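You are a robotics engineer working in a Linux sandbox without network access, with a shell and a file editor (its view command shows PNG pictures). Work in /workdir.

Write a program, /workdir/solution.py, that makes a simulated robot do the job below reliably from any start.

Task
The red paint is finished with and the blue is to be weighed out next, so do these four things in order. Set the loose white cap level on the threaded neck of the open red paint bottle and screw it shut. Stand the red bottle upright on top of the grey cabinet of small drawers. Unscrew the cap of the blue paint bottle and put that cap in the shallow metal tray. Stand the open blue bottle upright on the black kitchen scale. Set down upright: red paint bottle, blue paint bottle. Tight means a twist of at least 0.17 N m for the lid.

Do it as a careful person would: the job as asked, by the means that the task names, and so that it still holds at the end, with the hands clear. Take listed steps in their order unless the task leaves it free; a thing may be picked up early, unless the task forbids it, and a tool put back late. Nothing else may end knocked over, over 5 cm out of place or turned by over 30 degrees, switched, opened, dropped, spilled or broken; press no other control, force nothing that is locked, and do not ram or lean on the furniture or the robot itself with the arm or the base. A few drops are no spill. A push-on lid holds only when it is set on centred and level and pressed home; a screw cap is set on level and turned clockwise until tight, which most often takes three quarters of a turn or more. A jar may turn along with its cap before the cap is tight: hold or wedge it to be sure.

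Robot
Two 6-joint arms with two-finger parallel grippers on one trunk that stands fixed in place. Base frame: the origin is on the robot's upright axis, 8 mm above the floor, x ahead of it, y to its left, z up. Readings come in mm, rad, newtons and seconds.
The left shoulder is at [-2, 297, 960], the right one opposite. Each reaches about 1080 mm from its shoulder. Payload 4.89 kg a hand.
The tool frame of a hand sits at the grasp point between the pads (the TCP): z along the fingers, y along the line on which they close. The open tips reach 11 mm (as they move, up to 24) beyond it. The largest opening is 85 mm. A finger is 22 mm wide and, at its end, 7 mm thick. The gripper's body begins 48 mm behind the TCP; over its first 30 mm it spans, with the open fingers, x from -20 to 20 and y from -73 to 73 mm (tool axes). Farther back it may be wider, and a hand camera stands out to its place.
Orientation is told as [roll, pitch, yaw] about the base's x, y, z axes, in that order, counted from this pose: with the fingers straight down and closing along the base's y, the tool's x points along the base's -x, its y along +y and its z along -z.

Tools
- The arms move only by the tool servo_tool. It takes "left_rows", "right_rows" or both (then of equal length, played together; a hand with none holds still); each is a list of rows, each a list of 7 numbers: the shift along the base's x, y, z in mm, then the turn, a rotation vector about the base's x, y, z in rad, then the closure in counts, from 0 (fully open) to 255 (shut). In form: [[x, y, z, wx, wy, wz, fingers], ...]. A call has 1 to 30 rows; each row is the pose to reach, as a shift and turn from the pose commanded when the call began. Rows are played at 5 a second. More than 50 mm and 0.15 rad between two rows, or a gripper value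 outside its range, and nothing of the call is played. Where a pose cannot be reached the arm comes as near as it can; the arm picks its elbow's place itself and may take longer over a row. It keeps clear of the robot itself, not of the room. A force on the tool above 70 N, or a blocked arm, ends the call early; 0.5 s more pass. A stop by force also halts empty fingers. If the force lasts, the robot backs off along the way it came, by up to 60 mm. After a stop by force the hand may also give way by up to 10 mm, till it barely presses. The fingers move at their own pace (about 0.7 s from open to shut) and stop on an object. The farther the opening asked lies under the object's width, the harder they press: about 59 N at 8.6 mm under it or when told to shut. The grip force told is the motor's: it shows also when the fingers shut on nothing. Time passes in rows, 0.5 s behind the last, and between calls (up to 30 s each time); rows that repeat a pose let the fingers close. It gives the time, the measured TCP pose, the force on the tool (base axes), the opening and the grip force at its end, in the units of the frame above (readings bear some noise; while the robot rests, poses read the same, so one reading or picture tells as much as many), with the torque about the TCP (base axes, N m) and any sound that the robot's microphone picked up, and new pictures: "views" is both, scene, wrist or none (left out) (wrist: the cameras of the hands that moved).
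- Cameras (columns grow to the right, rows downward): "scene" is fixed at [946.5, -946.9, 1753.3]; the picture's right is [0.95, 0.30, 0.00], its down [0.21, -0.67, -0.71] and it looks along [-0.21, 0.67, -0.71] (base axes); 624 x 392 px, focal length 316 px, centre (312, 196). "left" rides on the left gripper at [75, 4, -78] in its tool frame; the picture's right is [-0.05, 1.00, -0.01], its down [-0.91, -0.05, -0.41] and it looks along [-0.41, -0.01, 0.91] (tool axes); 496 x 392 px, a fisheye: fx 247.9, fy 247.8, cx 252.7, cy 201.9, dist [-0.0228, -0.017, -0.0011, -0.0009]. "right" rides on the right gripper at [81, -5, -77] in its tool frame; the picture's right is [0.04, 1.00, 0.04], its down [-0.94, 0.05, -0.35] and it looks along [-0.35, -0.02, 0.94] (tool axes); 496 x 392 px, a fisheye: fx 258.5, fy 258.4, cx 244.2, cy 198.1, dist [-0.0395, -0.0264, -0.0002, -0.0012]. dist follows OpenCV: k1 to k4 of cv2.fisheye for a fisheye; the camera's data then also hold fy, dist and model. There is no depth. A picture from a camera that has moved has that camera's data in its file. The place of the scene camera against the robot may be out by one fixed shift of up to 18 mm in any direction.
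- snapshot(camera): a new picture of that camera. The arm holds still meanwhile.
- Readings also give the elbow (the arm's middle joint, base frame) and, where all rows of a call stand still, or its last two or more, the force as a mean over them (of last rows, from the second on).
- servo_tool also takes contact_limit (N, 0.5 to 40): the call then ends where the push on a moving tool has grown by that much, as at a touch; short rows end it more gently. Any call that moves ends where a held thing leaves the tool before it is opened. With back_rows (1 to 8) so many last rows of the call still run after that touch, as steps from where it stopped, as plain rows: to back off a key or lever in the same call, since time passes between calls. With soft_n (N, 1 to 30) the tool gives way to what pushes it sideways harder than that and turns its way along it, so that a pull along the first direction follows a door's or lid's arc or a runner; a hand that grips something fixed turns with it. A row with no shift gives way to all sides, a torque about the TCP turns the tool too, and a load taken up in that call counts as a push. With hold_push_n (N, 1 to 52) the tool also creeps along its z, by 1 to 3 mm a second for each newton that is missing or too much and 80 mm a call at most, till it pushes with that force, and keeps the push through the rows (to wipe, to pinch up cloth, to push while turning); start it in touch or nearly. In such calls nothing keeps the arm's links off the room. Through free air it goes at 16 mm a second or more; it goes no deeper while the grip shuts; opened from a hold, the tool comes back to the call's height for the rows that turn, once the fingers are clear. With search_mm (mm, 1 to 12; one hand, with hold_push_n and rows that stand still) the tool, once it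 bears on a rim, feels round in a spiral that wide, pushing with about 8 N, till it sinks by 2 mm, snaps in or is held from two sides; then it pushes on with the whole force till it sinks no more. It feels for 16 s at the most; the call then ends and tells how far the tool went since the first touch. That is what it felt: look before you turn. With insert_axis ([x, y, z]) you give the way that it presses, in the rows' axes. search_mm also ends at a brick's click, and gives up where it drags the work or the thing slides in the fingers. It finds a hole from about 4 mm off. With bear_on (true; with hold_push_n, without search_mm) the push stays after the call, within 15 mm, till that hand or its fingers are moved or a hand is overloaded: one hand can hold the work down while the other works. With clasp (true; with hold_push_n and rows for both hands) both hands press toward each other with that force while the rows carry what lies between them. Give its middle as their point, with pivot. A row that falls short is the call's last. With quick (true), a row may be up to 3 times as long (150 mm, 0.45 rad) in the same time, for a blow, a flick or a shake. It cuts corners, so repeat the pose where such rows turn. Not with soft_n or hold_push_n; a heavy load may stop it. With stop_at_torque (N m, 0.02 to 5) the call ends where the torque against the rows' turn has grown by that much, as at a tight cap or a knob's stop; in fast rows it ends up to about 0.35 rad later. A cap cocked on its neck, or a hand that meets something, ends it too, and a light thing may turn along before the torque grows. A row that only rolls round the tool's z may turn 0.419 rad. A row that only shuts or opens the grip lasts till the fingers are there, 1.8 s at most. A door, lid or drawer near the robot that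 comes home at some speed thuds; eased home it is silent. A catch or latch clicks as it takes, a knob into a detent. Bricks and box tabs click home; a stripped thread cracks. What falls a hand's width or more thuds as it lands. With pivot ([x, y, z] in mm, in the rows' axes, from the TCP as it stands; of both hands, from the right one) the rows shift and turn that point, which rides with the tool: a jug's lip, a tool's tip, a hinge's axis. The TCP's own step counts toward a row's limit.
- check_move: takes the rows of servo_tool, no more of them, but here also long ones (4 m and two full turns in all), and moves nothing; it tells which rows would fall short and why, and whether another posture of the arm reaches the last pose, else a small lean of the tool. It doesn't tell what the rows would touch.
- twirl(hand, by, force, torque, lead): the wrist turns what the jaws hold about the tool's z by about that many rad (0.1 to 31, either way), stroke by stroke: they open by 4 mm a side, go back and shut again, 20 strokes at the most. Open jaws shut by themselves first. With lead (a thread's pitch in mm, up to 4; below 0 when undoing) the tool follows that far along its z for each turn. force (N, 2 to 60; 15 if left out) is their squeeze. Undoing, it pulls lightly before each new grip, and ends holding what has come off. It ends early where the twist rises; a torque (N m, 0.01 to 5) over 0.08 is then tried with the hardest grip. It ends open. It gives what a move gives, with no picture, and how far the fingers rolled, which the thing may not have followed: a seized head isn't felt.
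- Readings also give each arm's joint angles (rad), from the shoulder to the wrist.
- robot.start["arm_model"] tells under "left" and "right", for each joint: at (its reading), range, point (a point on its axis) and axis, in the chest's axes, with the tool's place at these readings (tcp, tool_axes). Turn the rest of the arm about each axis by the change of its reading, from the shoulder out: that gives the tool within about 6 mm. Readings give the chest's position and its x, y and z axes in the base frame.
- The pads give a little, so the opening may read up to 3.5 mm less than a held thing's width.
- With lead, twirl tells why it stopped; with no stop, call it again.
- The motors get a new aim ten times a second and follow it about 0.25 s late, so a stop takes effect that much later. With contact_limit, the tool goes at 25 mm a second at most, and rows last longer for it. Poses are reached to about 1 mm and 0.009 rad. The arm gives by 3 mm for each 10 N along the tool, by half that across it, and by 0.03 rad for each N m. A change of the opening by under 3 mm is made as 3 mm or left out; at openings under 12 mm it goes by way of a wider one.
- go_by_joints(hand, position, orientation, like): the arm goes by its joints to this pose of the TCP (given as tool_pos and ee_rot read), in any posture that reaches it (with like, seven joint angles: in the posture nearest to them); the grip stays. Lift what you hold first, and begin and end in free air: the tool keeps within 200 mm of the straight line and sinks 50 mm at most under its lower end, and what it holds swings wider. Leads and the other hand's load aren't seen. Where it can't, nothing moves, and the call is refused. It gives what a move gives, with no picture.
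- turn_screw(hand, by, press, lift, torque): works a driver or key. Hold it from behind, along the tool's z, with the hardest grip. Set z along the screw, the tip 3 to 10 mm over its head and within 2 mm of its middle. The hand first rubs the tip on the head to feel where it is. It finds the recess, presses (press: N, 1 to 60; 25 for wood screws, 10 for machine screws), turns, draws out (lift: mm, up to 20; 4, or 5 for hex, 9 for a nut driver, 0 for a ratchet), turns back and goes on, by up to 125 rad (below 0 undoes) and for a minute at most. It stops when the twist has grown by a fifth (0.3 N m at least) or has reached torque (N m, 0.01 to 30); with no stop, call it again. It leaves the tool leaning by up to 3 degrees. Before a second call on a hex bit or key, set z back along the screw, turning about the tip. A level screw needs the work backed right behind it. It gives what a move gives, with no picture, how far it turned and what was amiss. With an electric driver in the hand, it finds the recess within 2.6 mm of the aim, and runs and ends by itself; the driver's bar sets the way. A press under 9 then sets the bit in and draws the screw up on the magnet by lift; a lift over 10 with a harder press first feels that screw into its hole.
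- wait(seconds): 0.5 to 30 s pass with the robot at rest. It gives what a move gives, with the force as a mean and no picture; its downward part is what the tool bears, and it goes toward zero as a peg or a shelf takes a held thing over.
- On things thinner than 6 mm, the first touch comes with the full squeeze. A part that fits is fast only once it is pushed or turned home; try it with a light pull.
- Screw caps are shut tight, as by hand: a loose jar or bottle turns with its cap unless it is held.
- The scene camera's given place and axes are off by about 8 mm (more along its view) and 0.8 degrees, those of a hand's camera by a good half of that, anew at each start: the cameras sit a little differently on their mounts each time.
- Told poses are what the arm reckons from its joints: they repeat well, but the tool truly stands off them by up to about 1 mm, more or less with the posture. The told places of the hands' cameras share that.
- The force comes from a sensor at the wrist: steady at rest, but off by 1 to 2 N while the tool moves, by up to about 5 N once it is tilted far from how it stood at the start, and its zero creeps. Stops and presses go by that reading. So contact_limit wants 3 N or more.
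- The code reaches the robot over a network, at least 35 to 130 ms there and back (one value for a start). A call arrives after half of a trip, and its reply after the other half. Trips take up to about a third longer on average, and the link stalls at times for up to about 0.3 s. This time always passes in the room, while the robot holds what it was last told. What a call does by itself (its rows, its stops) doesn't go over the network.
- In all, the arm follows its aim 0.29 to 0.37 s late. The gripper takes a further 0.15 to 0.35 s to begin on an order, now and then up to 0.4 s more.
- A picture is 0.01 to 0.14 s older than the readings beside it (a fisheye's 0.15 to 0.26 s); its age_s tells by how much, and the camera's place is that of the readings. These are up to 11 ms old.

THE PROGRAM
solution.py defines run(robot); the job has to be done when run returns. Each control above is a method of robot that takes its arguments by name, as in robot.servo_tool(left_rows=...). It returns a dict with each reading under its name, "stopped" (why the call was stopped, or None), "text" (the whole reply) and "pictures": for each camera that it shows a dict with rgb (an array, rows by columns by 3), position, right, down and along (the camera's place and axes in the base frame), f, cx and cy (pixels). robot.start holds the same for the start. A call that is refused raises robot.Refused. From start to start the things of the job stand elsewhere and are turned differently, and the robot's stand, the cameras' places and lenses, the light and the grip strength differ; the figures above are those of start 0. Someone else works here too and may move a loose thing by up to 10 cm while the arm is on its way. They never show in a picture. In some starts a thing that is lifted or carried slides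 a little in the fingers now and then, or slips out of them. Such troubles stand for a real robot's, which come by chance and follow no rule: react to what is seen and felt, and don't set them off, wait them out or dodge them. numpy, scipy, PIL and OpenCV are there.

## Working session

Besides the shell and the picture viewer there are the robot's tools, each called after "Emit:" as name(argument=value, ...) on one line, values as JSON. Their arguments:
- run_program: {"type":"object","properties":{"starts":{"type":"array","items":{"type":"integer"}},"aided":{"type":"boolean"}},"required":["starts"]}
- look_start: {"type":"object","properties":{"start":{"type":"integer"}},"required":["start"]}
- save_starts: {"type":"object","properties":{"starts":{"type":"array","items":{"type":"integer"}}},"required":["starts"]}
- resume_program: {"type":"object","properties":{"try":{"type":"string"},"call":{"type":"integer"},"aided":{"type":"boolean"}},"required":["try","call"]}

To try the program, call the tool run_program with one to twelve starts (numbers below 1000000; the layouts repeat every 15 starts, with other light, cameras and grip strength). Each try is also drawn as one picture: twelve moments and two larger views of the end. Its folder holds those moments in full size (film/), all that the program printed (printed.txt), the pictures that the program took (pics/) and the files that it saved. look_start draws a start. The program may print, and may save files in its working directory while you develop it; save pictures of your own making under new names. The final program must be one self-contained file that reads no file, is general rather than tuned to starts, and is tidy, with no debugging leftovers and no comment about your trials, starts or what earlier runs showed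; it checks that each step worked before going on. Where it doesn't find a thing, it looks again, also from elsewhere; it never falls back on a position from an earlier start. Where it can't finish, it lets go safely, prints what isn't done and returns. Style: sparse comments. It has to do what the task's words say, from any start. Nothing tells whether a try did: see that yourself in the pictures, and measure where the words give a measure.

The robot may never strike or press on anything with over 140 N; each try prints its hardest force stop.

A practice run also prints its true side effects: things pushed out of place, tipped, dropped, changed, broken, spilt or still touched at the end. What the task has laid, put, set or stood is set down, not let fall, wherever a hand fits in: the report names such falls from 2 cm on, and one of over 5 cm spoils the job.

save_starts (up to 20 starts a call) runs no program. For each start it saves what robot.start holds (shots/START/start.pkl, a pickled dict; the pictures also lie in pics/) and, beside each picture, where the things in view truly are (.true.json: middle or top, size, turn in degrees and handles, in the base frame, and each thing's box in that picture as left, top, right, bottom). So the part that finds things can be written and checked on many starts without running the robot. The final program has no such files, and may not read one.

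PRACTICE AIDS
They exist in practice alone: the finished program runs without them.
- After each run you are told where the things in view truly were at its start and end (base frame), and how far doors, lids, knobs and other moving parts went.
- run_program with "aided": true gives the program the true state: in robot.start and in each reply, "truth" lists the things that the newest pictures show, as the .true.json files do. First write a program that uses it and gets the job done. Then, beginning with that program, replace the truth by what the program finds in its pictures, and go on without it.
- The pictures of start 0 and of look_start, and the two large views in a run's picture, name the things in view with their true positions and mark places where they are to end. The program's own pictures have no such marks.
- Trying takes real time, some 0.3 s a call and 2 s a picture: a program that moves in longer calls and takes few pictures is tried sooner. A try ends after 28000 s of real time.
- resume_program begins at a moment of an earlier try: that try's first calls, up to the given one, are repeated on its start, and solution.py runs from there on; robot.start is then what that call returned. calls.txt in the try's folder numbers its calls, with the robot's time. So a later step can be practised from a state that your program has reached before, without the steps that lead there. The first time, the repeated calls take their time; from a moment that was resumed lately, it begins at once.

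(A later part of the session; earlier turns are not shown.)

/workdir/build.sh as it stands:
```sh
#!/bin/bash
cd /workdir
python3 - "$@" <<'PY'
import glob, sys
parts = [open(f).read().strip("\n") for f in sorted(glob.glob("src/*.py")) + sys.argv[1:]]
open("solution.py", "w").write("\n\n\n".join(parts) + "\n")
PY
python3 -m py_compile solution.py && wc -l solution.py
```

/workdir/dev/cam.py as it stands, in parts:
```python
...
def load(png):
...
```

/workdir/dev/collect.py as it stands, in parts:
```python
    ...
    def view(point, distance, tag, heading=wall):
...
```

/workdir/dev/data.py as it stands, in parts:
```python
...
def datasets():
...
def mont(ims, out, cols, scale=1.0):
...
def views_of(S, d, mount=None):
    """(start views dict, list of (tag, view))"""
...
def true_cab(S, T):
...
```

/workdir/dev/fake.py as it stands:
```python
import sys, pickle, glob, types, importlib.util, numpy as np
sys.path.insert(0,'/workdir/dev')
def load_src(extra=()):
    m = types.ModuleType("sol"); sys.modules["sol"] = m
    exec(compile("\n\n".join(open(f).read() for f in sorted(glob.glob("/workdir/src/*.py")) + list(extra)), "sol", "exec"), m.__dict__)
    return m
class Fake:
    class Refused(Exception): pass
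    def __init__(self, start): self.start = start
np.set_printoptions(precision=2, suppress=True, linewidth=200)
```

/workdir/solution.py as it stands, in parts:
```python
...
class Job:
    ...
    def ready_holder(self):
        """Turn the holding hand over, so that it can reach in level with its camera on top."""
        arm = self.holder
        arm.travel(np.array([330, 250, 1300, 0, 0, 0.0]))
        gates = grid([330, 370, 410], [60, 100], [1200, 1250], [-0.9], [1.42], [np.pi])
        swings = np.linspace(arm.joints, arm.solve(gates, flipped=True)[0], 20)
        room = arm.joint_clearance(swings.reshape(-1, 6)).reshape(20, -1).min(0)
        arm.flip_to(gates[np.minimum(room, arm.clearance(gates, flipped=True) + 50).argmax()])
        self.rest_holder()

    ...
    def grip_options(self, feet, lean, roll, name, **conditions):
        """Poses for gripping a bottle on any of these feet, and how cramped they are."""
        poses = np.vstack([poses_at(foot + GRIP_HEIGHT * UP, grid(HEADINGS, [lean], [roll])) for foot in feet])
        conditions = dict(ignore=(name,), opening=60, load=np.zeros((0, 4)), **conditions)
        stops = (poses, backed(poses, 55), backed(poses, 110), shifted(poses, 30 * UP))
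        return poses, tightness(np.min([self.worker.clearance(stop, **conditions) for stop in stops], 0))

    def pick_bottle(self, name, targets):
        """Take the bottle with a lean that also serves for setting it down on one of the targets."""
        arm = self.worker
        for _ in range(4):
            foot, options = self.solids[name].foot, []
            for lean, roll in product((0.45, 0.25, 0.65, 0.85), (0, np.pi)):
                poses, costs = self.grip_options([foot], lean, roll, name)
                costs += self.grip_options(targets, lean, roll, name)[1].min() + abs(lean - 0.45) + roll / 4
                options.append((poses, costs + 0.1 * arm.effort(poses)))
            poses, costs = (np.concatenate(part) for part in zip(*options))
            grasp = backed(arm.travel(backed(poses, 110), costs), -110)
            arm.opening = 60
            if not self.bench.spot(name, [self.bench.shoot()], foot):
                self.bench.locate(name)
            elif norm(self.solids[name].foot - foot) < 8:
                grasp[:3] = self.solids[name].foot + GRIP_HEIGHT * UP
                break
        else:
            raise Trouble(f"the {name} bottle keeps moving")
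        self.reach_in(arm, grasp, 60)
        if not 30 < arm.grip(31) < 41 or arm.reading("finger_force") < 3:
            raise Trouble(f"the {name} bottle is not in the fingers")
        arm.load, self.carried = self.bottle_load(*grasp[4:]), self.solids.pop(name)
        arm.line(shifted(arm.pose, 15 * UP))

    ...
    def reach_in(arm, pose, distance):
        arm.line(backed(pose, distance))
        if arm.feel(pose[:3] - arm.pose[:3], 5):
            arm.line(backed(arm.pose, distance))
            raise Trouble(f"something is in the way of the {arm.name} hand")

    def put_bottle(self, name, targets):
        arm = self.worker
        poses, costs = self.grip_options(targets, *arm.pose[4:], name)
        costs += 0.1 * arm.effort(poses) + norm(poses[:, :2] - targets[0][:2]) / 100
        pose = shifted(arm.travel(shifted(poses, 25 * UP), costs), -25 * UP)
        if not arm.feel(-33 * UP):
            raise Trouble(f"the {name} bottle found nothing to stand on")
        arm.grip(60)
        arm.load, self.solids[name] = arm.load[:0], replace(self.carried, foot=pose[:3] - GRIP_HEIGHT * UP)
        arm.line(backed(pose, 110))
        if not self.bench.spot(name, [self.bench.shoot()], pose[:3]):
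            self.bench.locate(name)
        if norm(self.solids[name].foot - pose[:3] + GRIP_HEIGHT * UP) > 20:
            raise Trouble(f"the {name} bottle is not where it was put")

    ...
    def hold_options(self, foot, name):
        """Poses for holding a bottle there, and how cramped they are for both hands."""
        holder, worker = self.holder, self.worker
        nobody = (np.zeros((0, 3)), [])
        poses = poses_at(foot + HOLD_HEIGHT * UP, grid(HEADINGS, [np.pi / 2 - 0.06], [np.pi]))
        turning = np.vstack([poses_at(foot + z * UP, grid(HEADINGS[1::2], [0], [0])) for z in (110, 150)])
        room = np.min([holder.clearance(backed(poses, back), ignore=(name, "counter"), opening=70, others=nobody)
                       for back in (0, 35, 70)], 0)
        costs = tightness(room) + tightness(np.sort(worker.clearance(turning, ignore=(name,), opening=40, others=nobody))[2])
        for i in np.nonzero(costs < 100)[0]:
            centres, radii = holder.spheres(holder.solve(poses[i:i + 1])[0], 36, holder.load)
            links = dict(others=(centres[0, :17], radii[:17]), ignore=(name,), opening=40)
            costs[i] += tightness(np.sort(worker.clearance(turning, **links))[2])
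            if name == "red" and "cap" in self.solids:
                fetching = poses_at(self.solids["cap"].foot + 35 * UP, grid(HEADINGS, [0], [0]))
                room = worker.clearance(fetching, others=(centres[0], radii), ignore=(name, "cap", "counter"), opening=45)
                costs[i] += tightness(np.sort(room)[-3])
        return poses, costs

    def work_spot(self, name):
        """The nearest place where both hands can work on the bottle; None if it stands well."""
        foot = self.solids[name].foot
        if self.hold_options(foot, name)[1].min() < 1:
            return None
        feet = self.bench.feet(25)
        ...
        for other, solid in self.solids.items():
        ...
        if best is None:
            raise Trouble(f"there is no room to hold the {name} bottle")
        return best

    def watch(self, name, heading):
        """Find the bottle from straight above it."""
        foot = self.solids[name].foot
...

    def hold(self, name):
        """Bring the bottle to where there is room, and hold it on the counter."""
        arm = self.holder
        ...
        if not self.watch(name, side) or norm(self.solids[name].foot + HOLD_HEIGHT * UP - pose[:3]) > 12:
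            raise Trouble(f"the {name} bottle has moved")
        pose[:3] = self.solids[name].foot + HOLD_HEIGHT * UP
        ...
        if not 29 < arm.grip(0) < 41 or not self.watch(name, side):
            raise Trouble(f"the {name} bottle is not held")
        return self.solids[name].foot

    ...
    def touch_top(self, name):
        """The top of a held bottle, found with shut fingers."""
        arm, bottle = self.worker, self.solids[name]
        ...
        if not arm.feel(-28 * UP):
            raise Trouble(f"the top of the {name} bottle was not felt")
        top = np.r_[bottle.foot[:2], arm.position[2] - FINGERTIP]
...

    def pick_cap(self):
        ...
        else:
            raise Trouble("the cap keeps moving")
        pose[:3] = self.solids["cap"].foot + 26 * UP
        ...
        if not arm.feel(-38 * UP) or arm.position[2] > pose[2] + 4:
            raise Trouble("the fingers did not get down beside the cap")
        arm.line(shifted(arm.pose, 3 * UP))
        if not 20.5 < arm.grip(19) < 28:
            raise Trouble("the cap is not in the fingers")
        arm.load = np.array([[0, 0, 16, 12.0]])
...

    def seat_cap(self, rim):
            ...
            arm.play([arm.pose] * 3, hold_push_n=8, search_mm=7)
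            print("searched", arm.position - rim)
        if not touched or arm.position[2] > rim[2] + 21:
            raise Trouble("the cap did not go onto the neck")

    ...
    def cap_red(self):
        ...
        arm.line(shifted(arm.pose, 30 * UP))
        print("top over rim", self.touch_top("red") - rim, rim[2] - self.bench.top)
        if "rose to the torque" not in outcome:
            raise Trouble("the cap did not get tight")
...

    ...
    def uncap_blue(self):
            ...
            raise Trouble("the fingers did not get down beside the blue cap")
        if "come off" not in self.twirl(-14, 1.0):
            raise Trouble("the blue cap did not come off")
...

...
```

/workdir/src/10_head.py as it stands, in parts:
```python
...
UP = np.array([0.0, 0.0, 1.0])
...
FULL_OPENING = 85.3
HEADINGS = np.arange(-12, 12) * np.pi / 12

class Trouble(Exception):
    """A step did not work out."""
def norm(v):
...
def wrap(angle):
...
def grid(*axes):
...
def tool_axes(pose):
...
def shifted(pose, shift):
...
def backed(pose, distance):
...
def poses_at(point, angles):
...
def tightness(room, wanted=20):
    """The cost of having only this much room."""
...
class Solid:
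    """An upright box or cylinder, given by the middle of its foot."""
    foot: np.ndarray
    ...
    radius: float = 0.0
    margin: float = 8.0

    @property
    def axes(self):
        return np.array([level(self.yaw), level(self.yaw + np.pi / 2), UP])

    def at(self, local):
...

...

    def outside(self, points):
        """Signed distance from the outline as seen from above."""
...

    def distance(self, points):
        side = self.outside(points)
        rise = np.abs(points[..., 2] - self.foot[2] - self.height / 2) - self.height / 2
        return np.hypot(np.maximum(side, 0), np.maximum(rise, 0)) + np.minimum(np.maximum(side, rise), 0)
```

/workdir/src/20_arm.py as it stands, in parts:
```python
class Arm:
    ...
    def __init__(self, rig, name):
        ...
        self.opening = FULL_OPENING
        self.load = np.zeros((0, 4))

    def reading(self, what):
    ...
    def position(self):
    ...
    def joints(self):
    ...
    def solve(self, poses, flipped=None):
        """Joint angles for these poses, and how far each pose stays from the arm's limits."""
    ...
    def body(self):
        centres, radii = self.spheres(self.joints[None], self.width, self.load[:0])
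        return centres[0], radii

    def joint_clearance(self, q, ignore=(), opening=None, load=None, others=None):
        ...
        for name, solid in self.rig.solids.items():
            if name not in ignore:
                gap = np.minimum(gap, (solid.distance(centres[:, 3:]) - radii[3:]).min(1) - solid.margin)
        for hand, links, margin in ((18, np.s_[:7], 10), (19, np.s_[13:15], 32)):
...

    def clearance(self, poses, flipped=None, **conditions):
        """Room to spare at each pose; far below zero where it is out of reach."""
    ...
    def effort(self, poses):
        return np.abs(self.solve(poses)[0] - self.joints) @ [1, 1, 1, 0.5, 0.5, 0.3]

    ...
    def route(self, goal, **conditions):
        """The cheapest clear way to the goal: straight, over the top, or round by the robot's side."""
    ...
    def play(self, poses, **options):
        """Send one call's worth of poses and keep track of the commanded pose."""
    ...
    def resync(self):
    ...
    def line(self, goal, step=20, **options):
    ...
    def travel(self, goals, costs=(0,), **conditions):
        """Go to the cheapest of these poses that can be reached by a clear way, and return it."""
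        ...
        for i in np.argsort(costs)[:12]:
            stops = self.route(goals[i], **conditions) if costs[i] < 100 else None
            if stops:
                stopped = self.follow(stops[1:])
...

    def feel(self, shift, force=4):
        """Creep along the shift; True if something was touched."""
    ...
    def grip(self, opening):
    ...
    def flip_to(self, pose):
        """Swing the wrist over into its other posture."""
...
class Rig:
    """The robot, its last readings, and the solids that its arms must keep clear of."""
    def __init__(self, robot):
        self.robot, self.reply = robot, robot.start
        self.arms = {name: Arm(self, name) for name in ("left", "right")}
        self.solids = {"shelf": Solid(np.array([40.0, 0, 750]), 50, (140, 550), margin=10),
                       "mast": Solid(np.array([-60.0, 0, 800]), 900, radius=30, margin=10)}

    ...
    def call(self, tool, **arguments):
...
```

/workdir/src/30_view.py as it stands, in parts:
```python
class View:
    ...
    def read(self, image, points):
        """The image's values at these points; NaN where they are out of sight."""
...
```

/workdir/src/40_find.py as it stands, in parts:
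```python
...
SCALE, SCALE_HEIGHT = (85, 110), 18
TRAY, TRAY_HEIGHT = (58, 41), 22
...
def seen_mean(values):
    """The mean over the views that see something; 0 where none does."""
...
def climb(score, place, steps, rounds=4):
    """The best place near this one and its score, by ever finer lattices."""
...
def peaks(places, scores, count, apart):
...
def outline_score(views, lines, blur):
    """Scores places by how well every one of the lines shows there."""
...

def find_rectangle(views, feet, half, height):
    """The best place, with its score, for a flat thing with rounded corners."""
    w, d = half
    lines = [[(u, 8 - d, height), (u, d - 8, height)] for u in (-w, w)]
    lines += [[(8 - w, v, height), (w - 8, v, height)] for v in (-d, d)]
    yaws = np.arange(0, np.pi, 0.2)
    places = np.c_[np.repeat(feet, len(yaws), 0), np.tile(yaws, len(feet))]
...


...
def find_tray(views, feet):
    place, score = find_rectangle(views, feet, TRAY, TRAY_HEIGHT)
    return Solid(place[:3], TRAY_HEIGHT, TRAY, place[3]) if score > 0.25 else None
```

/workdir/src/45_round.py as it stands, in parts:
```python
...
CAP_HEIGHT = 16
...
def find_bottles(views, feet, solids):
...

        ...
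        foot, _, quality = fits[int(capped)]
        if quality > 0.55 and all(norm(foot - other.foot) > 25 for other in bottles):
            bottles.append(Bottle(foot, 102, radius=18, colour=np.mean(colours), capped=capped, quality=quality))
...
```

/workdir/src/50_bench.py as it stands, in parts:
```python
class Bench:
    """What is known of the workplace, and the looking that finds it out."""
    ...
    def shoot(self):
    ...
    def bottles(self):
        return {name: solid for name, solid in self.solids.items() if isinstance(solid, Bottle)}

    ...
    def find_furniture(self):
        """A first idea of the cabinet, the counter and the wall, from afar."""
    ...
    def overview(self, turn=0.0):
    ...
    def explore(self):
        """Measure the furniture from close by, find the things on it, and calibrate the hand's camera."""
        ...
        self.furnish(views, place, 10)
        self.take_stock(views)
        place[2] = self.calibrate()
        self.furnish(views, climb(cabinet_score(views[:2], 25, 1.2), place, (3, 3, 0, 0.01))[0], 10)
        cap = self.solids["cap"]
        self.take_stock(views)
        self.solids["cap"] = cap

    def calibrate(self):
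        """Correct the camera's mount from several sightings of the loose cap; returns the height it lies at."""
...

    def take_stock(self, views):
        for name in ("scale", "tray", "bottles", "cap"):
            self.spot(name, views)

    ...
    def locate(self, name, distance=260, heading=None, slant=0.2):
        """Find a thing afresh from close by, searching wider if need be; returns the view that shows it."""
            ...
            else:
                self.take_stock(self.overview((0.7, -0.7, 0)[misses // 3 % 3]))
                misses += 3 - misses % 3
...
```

```bash
cd /workdir; cat > dev/t_tray.py <<'EOF'
from data import *
import cv2
S = load_src()
ims=[]
for n,d in datasets().items():
    first, vs = views_of(S,d)
    T=d["truth"]; t=T["scrap tray"]
    cab=true_cab(S,T); z0=cab.foot[2]
    v=[v for tag,v in vs if tag=="tray"][0]
    c=np.array(t["centre"],float); c[2]=z0
    tray=S.find_tray([v], c+S.grid(np.arange(-24,25,8),np.arange(-24,25,8),[0]))
    if tray is None: print(n,"none"); continue
    g=S.grid(np.arange(-58,59),np.arange(-41,42),[5])
    rgb=np.nan_to_num(v.read(v.rgb,tray.at(g))).reshape(117,83,3)
    def clutter(view, spots):
        shade=cv2.GaussianBlur(view.shade.mean(-1),None,1.0)
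        steep=np.hypot(cv2.Sobel(shade,-1,1,0),cv2.Sobel(shade,-1,0,1))
        disc=S.grid(np.arange(-16,17,2),np.arange(-16,17,2),[5]); disc=disc[S.norm(disc[:,:2])<17]
        return np.nanmean(view.read(steep,spots[:,None]+disc),1)
    loc=S.grid(np.arange(-32,33,4),np.arange(-18,19,3),[0])
    cl=clutter(v,tray.at(loc))
    im=cv2.resize(rgb,None,fx=3,fy=3)
    for k,p in enumerate(S.peaks(loc,-cl,3,20)):
        cv2.circle(im,(int((p[1]+41.5)*3),int((p[0]+58.5)*3)),36,[(0,255,0),(255,255,0),(255,0,0)][k],1)
    ims.append(im)
mont(ims,"/workdir/tmp/m.png",7,0.7)
EOF
cd dev && python3 t_tray.py
```

```text
(no output)
```

View /workdir/tmp/m.png

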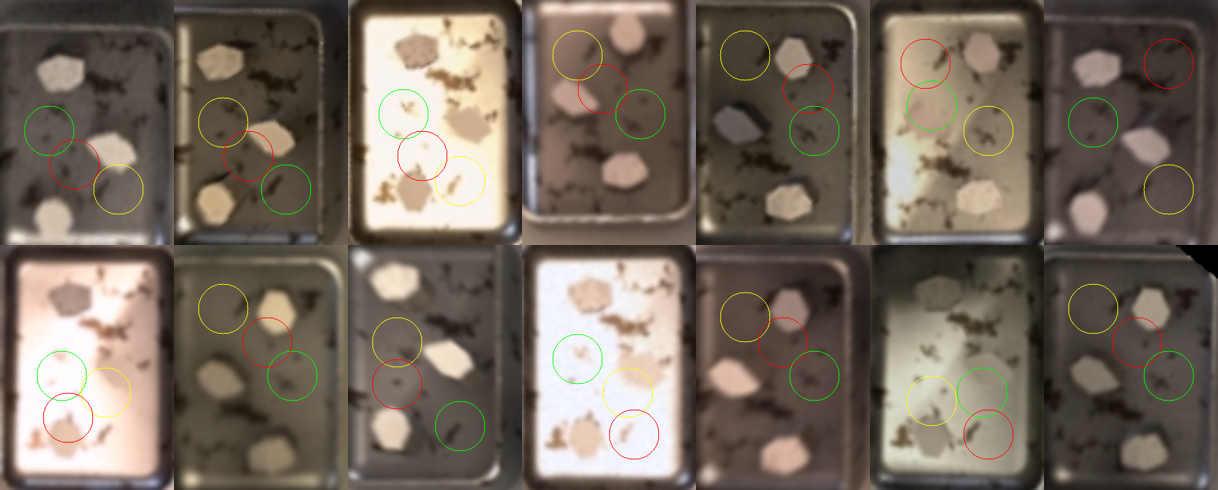

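```bash
cd /workdir; python3 - <<'EOF'
import re
def sub(f, a, b, n=1):
    s=open(f).read(); assert s.count(a)>=1, (f,a); open(f,'w').write(s.replace(a,b) if n==0 else s.replace(a,b,n))
sub('src/10_head.py', '''    margin: float = 8.0

''', '''    margin: float = 8.0
    hollow: bool = False

''')
sub('src/10_head.py', '''        side = self.outside(points)
''', '''        side = np.abs(self.outside(points)) if self.hollow else self.outside(points)
''')
sub('src/10_head.py', '"""An upright box or cylinder, given by the middle of its foot."""', '"""An upright box or cylinder, given by the middle of its foot; a hollow one is only its wall."""')
sub('src/20_arm.py', '''            if name not in ignore:
                gap''', '''            if name not in ignore and name != self.rig.carried:
                gap''')
sub('src/20_arm.py', "@ [1, 1, 1, 0.5, 0.5, 0.3]", "@ [1, 1, 1, 0.6, 0.6, 0.7]")
sub('src/20_arm.py', '''            stops = self.route(goals[i], **conditions) if costs[i] < 100 else None
''', '''            if self.pose[4] == 0:
                self.pose = np.r_[self.pose[:3], self.pose[3] + self.pose[5] - goals[i, 5], 0, goals[i, 5]]
            stops = self.route(goals[i], **conditions) if costs[i] < 100 else None
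''')
sub('src/20_arm.py', '''        self.robot, self.reply = robot, robot.start
''', '''        self.robot, self.reply = robot, robot.start
        self.carried = None
''')
sub('src/40_find.py', "Solid(place[:3], TRAY_HEIGHT, TRAY, place[3]) if", "Solid(place[:3], TRAY_HEIGHT, TRAY, place[3], margin=3, hollow=True) if")
sub('src/40_find.py', '''def find_rectangle(views, feet, half, height):
    """The best place, with its score, for a flat thing with rounded corners."""
    w, d = half
    lines = [[(u, 8 - d, height), (u, d - 8, height)] for u in (-w, w)]
    lines += [[(8 - w, v, height), (w - 8, v, height)] for v in (-d, d)]
    yaws''', '''def rectangle(half, height):
    """The straight parts of an outline with rounded corners."""
    w, d = half
    return ([[(u, 8 - d, height), (u, d - 8, height)] for u in (-w, w)]
            + [[(8 - w, v, height), (w - 8, v, height)] for v in (-d, d)])


def find_rectangle(views, feet, half, height):
    """The best place for a flat thing, and its score."""
    lines = rectangle(half, height)
    yaws''')
s=open('src/40_find.py').read()
s+='''

def stands_still(view, solid):
    """How well the outline of a flat thing shows where it was last seen."""
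    score = outline_score([view], rectangle(solid.half, solid.height), 1.5)
    return climb(score, np.r_[solid.foot, solid.yaw], (2.5, 2.5, 0, 0.02), 2)[1]


def clutter(views, spots):
    """How many edges show round each of these spots."""
    disc = grid(np.arange(-16, 17, 2), np.arange(-16, 17, 2), [5])
    total = []
    for view in views:
        shade = cv2.GaussianBlur(view.shade.mean(-1), None, 1.0)
        slope = np.hypot(cv2.Sobel(shade, -1, 1, 0), cv2.Sobel(shade, -1, 0, 1))
        total.append(view.read(slope, spots[:, None] + disc[norm(disc[:, :2]) < 17]))
    return seen_mean(total).mean(-1)
'''
open('src/40_find.py','w').write(s)
sub('src/45_round.py', "if quality > 0.55 and", "if quality > 0.67 and")
sub('src/50_bench.py', '''        for name in ("scale", "tray", "bottles", "cap"):
            self.spot(name, views)''', '''        for name in ("scale", "tray", "bottles", *extra):
            self.spot(name, views)''')
sub('src/50_bench.py', "def take_stock(self, views):", "def take_stock(self, views, *extra):")
sub('src/50_bench.py', '''        self.take_stock(views)
        place[2] = self.calibrate()''', '''        self.take_stock(views, "cap")
        place[2] = self.calibrate()''')
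sub('src/50_bench.py', '''        cap = self.solids["cap"]
        self.take_stock(views)
        self.solids["cap"] = cap
''', '''        self.take_stock(views)
''')
sub('src/50_bench.py', '''self.take_stock(self.overview((0.7, -0.7, 0)[misses // 3 % 3]))''', '''self.take_stock(self.overview((0.7, -0.7, 0)[misses // 3 % 3]), *{name} & {"cap"})''')
sub('src/50_bench.py', '''return {name: solid for name, solid in self.solids.items() if isinstance(solid, Bottle)}''',
 '''return {name: solid for name, solid in self.solids.items() if isinstance(solid, Bottle) and name != self.rig.carried}''')
EOF
cat > src/60_job.py <<'EOF'
GRIP_HEIGHT, HOLD_HEIGHT = 66, 58
CAP_GRIP = 10
CAP_LOAD = np.array([[0, 0, 16, 12.0]])
FINGERTIP = 23.5


class Job:
    def __init__(self, robot):
        self.rig = Rig(robot)
        self.bench, self.solids = Bench(self.rig), self.rig.solids
        self.holder, self.worker = self.rig.arms["left"], self.rig.arms["right"]
        self.rim_height = None

    def ready_holder(self):
        """Turn the holding hand over, so that it can reach in level with its camera on top."""
        arm = self.holder
        arm.travel(np.array([330, 250, 1300, 0, 0, 0.0]))
        gates = grid([330, 370, 410], [60, 100], [1200, 1250], [-0.9], [1.42], [np.pi])
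        swings = np.linspace(arm.joints, arm.solve(gates, flipped=True)[0], 20)
        room = arm.joint_clearance(swings.reshape(-1, 6)).reshape(20, -1).min(0)
        arm.flip_to(gates[np.minimum(room, arm.clearance(gates, flipped=True) + 50).argmax()])

    def rest_holder(self):
        rests = grid([250, 320, 390], [200, 280, 360, 440], [1150, 1300], [-0.3, 0.2, 0.7], [0.9, 1.42, 2.0], [np.pi])
        costs = tightness(self.holder.clearance(rests), 30) - self.solids["counter"].outside(rests[:, :3]) / 200
        self.holder.travel(rests, costs + 0.1 * self.holder.effort(rests))

    def free_spots(self, name):
        """Free places on the counter, those nearest to the named thing first."""
        feet = self.bench.feet(25)
        feet = feet[self.solids["counter"].outside(feet) < -60]
        for other, solid in self.solids.items():
            if other not in (name, "counter"):
                feet = feet[solid.outside(feet) > 45]
        return feet[np.argsort(norm(feet - self.solids[name].foot))]

    def take(self, name, load):
        self.rig.carried, self.worker.load = name, load
        self.worker.line(shifted(self.worker.pose, 18 * UP))

    def release(self, opening, foot):
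        self.worker.grip(opening)
        self.solids[self.rig.carried].foot = foot
        self.rig.carried, self.worker.load = None, NO_LOAD

    # Carrying bottles

    @staticmethod
    def bottle_load(lean, roll):
        spheres = np.array([(0, 0, z - GRIP_HEIGHT, r) for z, r in ((18, 18), (40, 19), (62, 19), (90, 13))], float)
        spheres[:, :3] = spheres[:, :3] @ tool_axes([0, 0, 0, 0, lean, roll])
        return spheres

    def grip_options(self, feet, lean, roll, name):
        """Poses for gripping a bottle on any of these feet, and how cramped they are."""
        poses = np.vstack([poses_at(foot + GRIP_HEIGHT * UP, grid(HEADINGS, [lean], [roll])) for foot in feet])
        stops = (poses, backed(poses, 55), backed(poses, 110), shifted(poses, 30 * UP))
        return poses, tightness(np.min([self.worker.clearance(stop, ignore=(name,), opening=60, load=NO_LOAD)
                                        for stop in stops], 0))

    def pick_bottle(self, name, targets):
        """Take the bottle with a lean that also serves for setting it down on one of the targets."""
        arm = self.worker
        for _ in range(4):
            foot, options = self.solids[name].foot, []
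            for lean, roll in product((0.45, 0.25, 0.65, 0.85), (0, np.pi)):
                poses, costs = self.grip_options([foot], lean, roll, name)
                ends, end_costs = self.grip_options(targets, lean, roll, name)
                spins = np.abs(arm.solve(poses)[0][:, 5, None] - arm.solve(ends)[0][:, 5])
                costs += (end_costs + 0.15 * spins).min(1) + abs(lean - 0.45) + roll / 4
                options.append((poses, costs + 0.05 * arm.effort(poses)))
            poses, costs = (np.concatenate(part) for part in zip(*options))
            grasp = backed(arm.travel(backed(poses, 110), costs), -110)
            arm.opening = 60
            if not self.bench.spot(name, [self.bench.shoot()], foot):
                self.bench.locate(name)
            elif norm(self.solids[name].foot - foot) < 8:
                grasp[:3] = self.solids[name].foot + GRIP_HEIGHT * UP
                break
        else:
            raise Trouble(f"the {name} bottle keeps moving")
        self.reach_in(arm, grasp, 60)
        if not 30 < arm.grip(31) < 41 or arm.reading("finger_force") < 3:
            raise Trouble(f"the {name} bottle is not in the fingers")
        self.take(name, self.bottle_load(*grasp[4:]))

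    @staticmethod
    def reach_in(arm, pose, distance):
        arm.line(backed(pose, distance))
        if arm.feel(pose[:3] - arm.pose[:3], 5):
            arm.line(backed(arm.pose, distance))
            raise Trouble(f"something is in the way of the {arm.name} hand")

    def put_bottle(self, name, targets, support=None):
        arm = self.worker
        poses, costs = self.grip_options(targets, *arm.pose[4:], name)
        costs += 0.1 * arm.effort(poses) + norm(poses[:, :2] - targets[0][:2]) / 100
        pose = shifted(arm.travel(shifted(poses, 25 * UP), costs), -25 * UP)
        view = self.bench.shoot()
        if support:
            print("scale still", stands_still(view, self.solids[support]))
        if not arm.feel(-33 * UP):
            raise Trouble(f"the {name} bottle found nothing to stand on")
        foot = pose[:3] - GRIP_HEIGHT * UP
        self.release(60, foot)
        arm.line(backed(pose, 110))
        if not self.bench.spot(name, [self.bench.shoot()], foot):
            self.bench.locate(name)
        if norm(self.solids[name].foot - foot) > 20:
            raise Trouble(f"the {name} bottle is not where it was put")

    # Holding a bottle while its cap is turned

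    def hold_options(self, foot, name):
        """Poses for holding a bottle there, and how cramped they are for both hands."""
        holder, worker = self.holder, self.worker
        nobody = (np.zeros((0, 3)), [])
        poses = poses_at(foot + HOLD_HEIGHT * UP, grid(HEADINGS, [np.pi / 2 - 0.06], [np.pi]))
        turning = np.vstack([poses_at(foot + z * UP, grid(HEADINGS[1::2], [0], [0])) for z in (110, 150)])
        room = np.min([holder.clearance(backed(poses, back), ignore=(name, "counter"), opening=70, others=nobody)
                       for back in (0, 35, 70)], 0)
        costs = tightness(room) + tightness(np.sort(worker.clearance(turning, ignore=(name,), opening=40, others=nobody))[2])
        for i in np.nonzero(costs < 100)[0]:
            centres, radii = holder.spheres(holder.solve(poses[i:i + 1])[0], 36, holder.load)
            links = dict(others=(centres[0, :17], radii[:17]), ignore=(name,), opening=40)
            costs[i] += tightness(np.sort(worker.clearance(turning, **links))[2])
            if name == "red" and "cap" in self.solids:
                fetching = poses_at(self.solids["cap"].foot + 35 * UP, grid(HEADINGS, [0], [0]))
                room = worker.clearance(fetching, others=(centres[0], radii), ignore=(name, "cap", "counter"), opening=45)
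                costs[i] += tightness(np.sort(room)[-3])
        return poses, costs

    def work_spot(self, name):
        """The nearest place where both hands can work on the bottle; None if it stands well."""
        foot = self.solids[name].foot
        if self.hold_options(foot, name)[1].min() < 1:
            return None
        best, best_cost = None, 100
        for spot in self.free_spots(name):
            cost = norm(spot - foot) / 400
            if cost < best_cost and norm(spot - self.holder.base) < 950:
                cost += self.hold_options(spot, name)[1].min()
                if cost < best_cost:
                    cost += self.grip_options([spot], 0.45, 0, name)[1].min()
                if cost < best_cost:
                    best, best_cost = spot, cost
        if best is None:
            raise Trouble(f"there is no room to hold the {name} bottle")
        return best

    def watch(self, name, heading):
        """Find the bottle from straight above it."""
        foot = self.solids[name].foot
        poses = poses_at(foot + 190 * UP, grid(HEADINGS, [0], [0]))
        self.worker.travel(poses, tightness(self.worker.clearance(poses)) + np.abs(wrap(HEADINGS - heading)))
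        return self.bench.spot(name, [self.bench.shoot()], foot) and norm(self.solids[name].foot - foot) < 10

    def hold(self, name):
        """Bring the bottle to where there is room, and hold it on the counter."""
        arm = self.holder
        spot = self.work_spot(name)
        if spot is not None:
            self.pick_bottle(name, [spot])
            self.put_bottle(name, [spot])
        poses, costs = self.hold_options(self.solids[name].foot, name)
        side = poses[costs.argmin(), 3] + np.pi
        if not self.watch(name, side):
            raise Trouble(f"the {name} bottle has moved")
        arm.opening = 70
        pose = backed(arm.travel(backed(poses, 70), costs + 0.05 * arm.effort(poses)), -70)
        if not self.watch(name, side) or norm(self.solids[name].foot + HOLD_HEIGHT * UP - pose[:3]) > 12:
            raise Trouble(f"the {name} bottle has moved")
        pose[:3] = self.solids[name].foot + HOLD_HEIGHT * UP
        self.reach_in(arm, pose, 55)
        if not 29 < arm.grip(0) < 41 or not self.watch(name, side):
            raise Trouble(f"the {name} bottle is not held")

    def let_go(self):
        arm = self.holder
        if arm.opening < 70:
            arm.grip(70)
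        if arm.position[2] < self.bench.top + HOLD_HEIGHT + 20 and arm.clearance(arm.pose[None], ignore=("counter",)) < 15:
            arm.line(backed(arm.pose, 70))
        self.rest_holder()

    # Caps

    def touch_top(self, name):
        """The top of a held bottle, found with shut fingers."""
        arm, bottle = self.worker, self.solids[name]
        arm.opening = 0
        arm.line(np.r_[bottle.foot + (bottle.height + FINGERTIP + 16) * UP, arm.pose[3:]])
        if not arm.feel(-30 * UP):
            raise Trouble(f"the top of the {name} bottle was not felt")
        top = np.r_[bottle.foot[:2], arm.position[2] - FINGERTIP]
        arm.line(shifted(arm.pose, 12 * UP))
        return top

    def pick_cap(self):
        arm = self.worker
        if "cap" not in self.solids:
            self.bench.locate("cap")
        for _ in range(4):
            foot = self.solids["cap"].foot
            poses = poses_at(foot + 26 * UP, grid(HEADINGS, [0], [0]))
            room = np.min([arm.clearance(backed(poses, back), ignore=("cap", "counter"), opening=45) for back in (0, 40, 80)], 0)
            arm.opening = 45
            pose = arm.travel(backed(poses, 100), tightness(room) + 0.1 * arm.effort(poses))
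            if not self.bench.spot("cap", [self.bench.shoot()], foot):
                self.bench.locate("cap")
            elif norm(self.solids["cap"].foot - foot) < 8:
                break
        else:
            raise Trouble("the cap keeps moving")
        pose[:3] = self.solids["cap"].foot + 26 * UP
        arm.line(backed(pose, 25))
        if not arm.feel(-38 * UP) or arm.position[2] > pose[2] + 4:
            raise Trouble("the fingers did not get down beside the cap")
        arm.line(shifted(arm.pose, 3 * UP))
        if not 20.5 < arm.grip(19) < 28:
            raise Trouble("the cap is not in the fingers")
        self.take("cap", CAP_LOAD)

    def seat_cap(self, rim):
        arm = self.worker
        poses = poses_at(rim + 45 * UP, grid(HEADINGS, [0], [0]))
        arm.travel(poses, tightness(arm.clearance(poses, ignore=("red",))) + 0.3 * arm.effort(poses))
        self.bench.shoot()
        touched = arm.feel(-33 * UP)
        print("seat", touched, arm.position - rim)
        if touched and arm.position[2] > rim[2] + 21:
            arm.play([arm.pose] * 3, hold_push_n=8, search_mm=7)
            print("searched", arm.position - rim)
        if not touched or arm.position[2] > rim[2] + 21:
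            arm.line(np.r_[rim + 45 * UP, arm.pose[3:]])
            raise Trouble("the cap did not go onto the neck")
        self.release(32, rim)
        del self.solids["cap"]

    def twirl(self, by, torque):
        reply = self.rig.call("twirl", hand=self.worker.name, by=by, force=30, lead=4.0 if by > 0 else -4.0, torque=torque)
        self.worker.resync()
        self.worker.opening = self.worker.width
        return reply["stopped"] or ""

    def unscrew(self, top):
        """Take the cap off a held bottle."""
        arm = self.worker
        arm.grip(45)
        if arm.feel(top + CAP_GRIP * UP - arm.pose[:3], 5):
            raise Trouble("the fingers did not get down beside the cap")
        if "come off" not in self.twirl(-14, 1.0) or not 20.5 < arm.grip(19) < 28:
            raise Trouble("the cap did not come off")
        self.solids["cap"] = Solid(top, CAP_HEIGHT, radius=12, margin=3)
        self.take("cap", CAP_LOAD)

    def lower_cap(self, spot, views=()):
        """Lower the cap onto the spot; returns how high above it the cap came to rest."""
        arm = self.worker
        poses = backed(poses_at(spot, grid(HEADINGS, [0, 0.2, 0.4, 0.55, 0.7], HEADINGS[::2])), 26 + 2)
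        room = np.min([arm.clearance(shifted(poses, z * UP), ignore=("counter",), opening=33) for z in (4, 20, 45)], 0)
        costs = tightness(room + 3, 15) + 3 * poses[:, 4] + 0.1 * arm.effort(poses)
        if views:
            fingers = np.vstack([spot + side * tool_axes(poses)[:, :, 1] * [1, 1, 0] for side in (-18, 18)])
            busy = clutter(views, fingers).reshape(2, -1).sum(0)
            costs += 0.5 * busy / busy.mean()
        pose = arm.travel(shifted(poses, 45 * UP), costs)
        if views:
            print("tray still", stands_still(self.bench.shoot(), self.solids["tray"]))
        if not arm.feel(-55 * UP):
            raise Trouble("the cap found nothing to lie on")
        return arm.position[2] - 26 * np.cos(pose[4]) - 12 * np.sin(pose[4]) - spot[2]

    # The steps

    def survey(self):
        self.bench.find_furniture()
        if not self.holder.flipped:
            self.ready_holder()
        self.rest_holder()
        self.bench.explore()

    def cap_red(self):
        arm = self.worker
        self.bench.locate("red")
        self.hold("red")
        top = self.touch_top("red")
        self.rim_height = self.rim_height or top[2]
        if top[2] > self.rim_height + 2:
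            self.unscrew(top)
        else:
            self.pick_cap()
        self.seat_cap(np.r_[top[:2], self.rim_height])
        outcome = self.twirl(12, 0.32)
        arm.grip(45)
        arm.line(shifted(arm.pose, 30 * UP))
        proud = self.touch_top("red")[2] - self.rim_height
        print("top over rim", proud, self.rim_height - self.bench.top)
        arm.line(shifted(arm.pose, 40 * UP))
        if "rose to the torque" not in outcome or not 2 < proud < 5.2:
            raise Trouble("the cap is not screwed home")

    def shelve_red(self):
        cabinet = self.solids["cabinet"]
        targets = cabinet.at(grid([0, -50, 50, -100, 100], [-10], [cabinet.height]))
        self.let_go()
        self.pick_bottle("red", targets)
        self.put_bottle("red", targets)

    def uncap_blue(self):
        arm, facing = self.worker, self.solids["counter"].yaw + np.pi / 2
        views = [self.bench.locate("tray", 260, facing + turn, 0.45) for turn in (0, -1.5)]
        self.bench.spot("tray", views, self.solids["tray"].foot)
        spots = self.solids["tray"].at(grid(np.arange(-32, 33, 4), np.arange(-18, 19, 3), [1]))
        self.bench.locate("blue")
        if self.solids["blue"].capped:
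            self.hold("blue")
            self.unscrew(self.touch_top("blue"))
        else:
            self.pick_cap()
        for i, spot in enumerate(peaks(spots, -clutter(views, spots), 3, 25)):
            height = self.lower_cap(spot, views)
            print("tray at", height, arm.pose[3:])
            if height < (5 if i < 2 else 15):
                self.release(33, spot)
                del self.solids["cap"]
                arm.line(shifted(arm.pose, 70 * UP))
                self.bench.shoot()
                return
            arm.line(shifted(arm.pose, 35 * UP))
        raise Trouble("the cap does not go down into the tray")

    def weigh_blue(self):
        self.let_go()
        self.bench.locate("scale", 420)
        targets = [self.solids["scale"].at([0, 18, SCALE_HEIGHT])]
        self.pick_bottle("blue", targets)
        self.put_bottle("blue", targets, "scale")

    def recover(self):
        """Empty both hands safely and bring them clear."""
        arm, name = self.worker, self.rig.carried
        if name:
            self.solids[name].foot = np.r_[arm.position[:2], self.bench.top]
            if arm.width < arm.opening + 1.2:
                self.rig.carried, arm.load = None, NO_LOAD
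            elif name == "cap":
                spot = self.free_spots(name)[0]
                self.lower_cap(spot)
                self.release(40, spot)
            else:
                self.put_bottle(name, self.free_spots(name)[:6])
        arm.grip(max(arm.width, min(arm.width + 20, 60)))
        if arm.clearance(arm.pose[None]) < 15:
            arm.line(backed(arm.pose, 70))
        if "counter" in self.solids and self.holder.flipped:
            self.let_go()
            self.bench.take_stock(self.bench.overview())

    def attempt(self, step):
        for _ in range(5):
            try:
                step()
                return True
            except Trouble as trouble:
                print(f"{step.__name__}: {trouble}")
            for _ in range(3):
                try:
                    self.recover()
                    break
                except Trouble as trouble:
                    print(f"recovering: {trouble}")
        return False


def run(robot):
    job = Job(robot)
    steps = [(job.survey, "finding the things"),
             (job.cap_red, "screwing the cap on the red bottle"),
             (job.shelve_red, "standing the red bottle on the cabinet"),
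             (job.uncap_blue, "putting the blue bottle's cap in the tray"),
             (job.weigh_blue, "standing the blue bottle on the scale")]
    for i, (step, _) in enumerate(steps):
        if not job.attempt(step):
            print("Not done:", "; ".join(text for _, text in steps[i:]))
            return
    print("Done.")
EOF
python3 - <<'EOF'
def sub(f, a, b, n=1):
    s=open(f).read(); assert s.count(a)>=1, (f,a); open(f,'w').write(s.replace(a,b) if n==0 else s.replace(a,b,n))
sub('/workdir/src/10_head.py', 'HEADINGS = np', 'NO_LOAD = np.zeros((0, 4))\nHEADINGS = np')
sub('/workdir/src/20_arm.py', 'self.load = np.zeros((0, 4))', 'self.load = NO_LOAD')
sub('/workdir/src/20_arm.py', 'self.spheres(self.joints[None], self.width, self.load[:0])', 'self.spheres(self.joints[None], self.width, NO_LOAD)')
EOF
cat > dev/hook.py <<'EOF'
import traceback as _tb, time as _time, pickle as _pickle, builtins as _builtins
np.set_printoptions(precision=1, suppress=True, linewidth=200)
_call, _LOG = Rig.call, open("log.txt", "w")
TRUTH, SHOTS = {}, []


def print(*a, **k):
    a = [round(float(x), 2) if isinstance(x, (float, np.floating)) else x for x in a]
    if "file" not in k:
        _builtins.print("PRINT", *a, file=_LOG, flush=True)
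        if not (str(a[0]).endswith(":") or ": " in str(a[0]) or a[0] == "Done."):
            return
    _builtins.print(*a, **k)


def _logged(self, tool, **arguments):
    where = [f.name for f in _tb.extract_stack()[:-1] if f.filename.endswith("solution.py")][2:]
    self.count = getattr(self, "count", 0) + 1
    try:
        reply = _call(self, tool, **arguments)
    except Trouble as t:
        print(self.count, tool, "REFUSED", t, file=_LOG, flush=True)
        raise
    hand = arguments.get("hand") or ("left" if "left_rows" in arguments else "right")
    r = self.reply
    a = lambda k: np.array(r[f"{hand}_{k}"])
    extra = {k: v for k, v in arguments.items() if not k.endswith("rows") and k not in ("like", "orientation", "position", "hand", "views", "contact_limit")}
    stop = (reply.get("stopped") or "")
    stop = "touch" if "force on the tool changed" in stop else stop
    print(self.count, f"t{r['time']:.0f}", ">".join(w for w in where if w not in ("play", "follow", "_spot_logged", "spot")), hand[0], len(arguments.get(hand + "_rows", [])), extra or "",
          a("tool_pos").round().astype(int), "w", a("grip_width"), "gf", int(a("finger_force")), "STOP " + stop if stop else "", file=_LOG)
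    text = " | ".join(l for l in reply["text"].split("\n") if l.strip() and not l.startswith(("left_", "right_", "chest", "time", "picture", "left joints allow", "right joints allow", "stopped in row")))
    if text:
        print("    TEXT", text[:400], file=_LOG)
    if not reply.get("stopped") and tool == "servo_tool" and "hold_push_n" not in arguments:
        arm = self.arms[hand]
        goal = arm.aim + arguments[hand + "_rows"][-1][:3]
        if norm(goal - a("tool_pos")) > 2.5:
            print("    SHORT", goal, np.round(a("joint angles"), 2).tolist(), a("ee_rot"), file=_LOG)
    if reply.get("pictures"):
        SHOTS.append(dict(n=self.count, where=where, reply={k: v for k, v in self.reply.items() if k != "arm_model"}, carried=self.carried,
                          solids={k: vars(s).copy() for k, s in self.solids.items()}, mount=_BENCH[0].mount.copy(), pose=self.arms["right"].pose.copy()))
        with open("shots.pkl", "ab") as f:
            _pickle.dump(SHOTS[-1] if len(SHOTS) > 1 else dict(SHOTS[-1], start=self.robot.start), f)
    for t in reply.get("truth", []):
        if t["name"] in ("red paint bottle", "blue paint bottle", "lid", "scrap tray", "kitchen scale"):
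            c = np.array(t["centre"], float)
            near = norm(c - r["right_tool_pos"]) < 70 and self.carried
            if t["name"] == "lid" and not near and t["tilt"] < 3 and abs(c[2] - 893) < 20:
                continue
            if near:
                w = self.arms["right"]
                v = ((c - w.position) @ w.axes).round()
                key, state = "held " + t["name"], (v, t["tilt"])
            else:
                key, state = t["name"] + (str(int(c[2] > 1000)) if t["name"] == "lid" else ""), (c, t["tilt"])
            old = TRUTH.get(key)
            if old is None or norm(old[0] - state[0]) > 2.5 or abs(old[1] - state[1]) > 2:
                TRUTH[key] = state
                print("    truth", key, state[0], "tilt", state[1], file=_LOG)
    _LOG.flush()
    return reply


Rig.call = _logged
_spot, _init, _BENCH = Bench.spot, Bench.__init__, []


def _init_logged(self, rig):
    _init(self, rig)
    _BENCH.append(self)


def _spot_logged(self, name, views, middle=None):
    ok = _spot(self, name, views, middle)
    s = self.solids.get(name)
    print("    spot", name, ok, s.foot if s else "", " ".join(f"{k}:{b.foot.round().astype(int)[:2]}h{b.hue:.0f}{'c' if b.capped else 'o'}{b.quality:.2f}" for k, b in self.bottles().items()) if name == "bottles" else round(getattr(s, "quality", 0), 2), file=_LOG, flush=True)
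    return ok


Bench.spot, Bench.__init__ = _spot_logged, _init_logged
EOF
./build.sh dev/hook.py
```

```text
1400 solution.py
```

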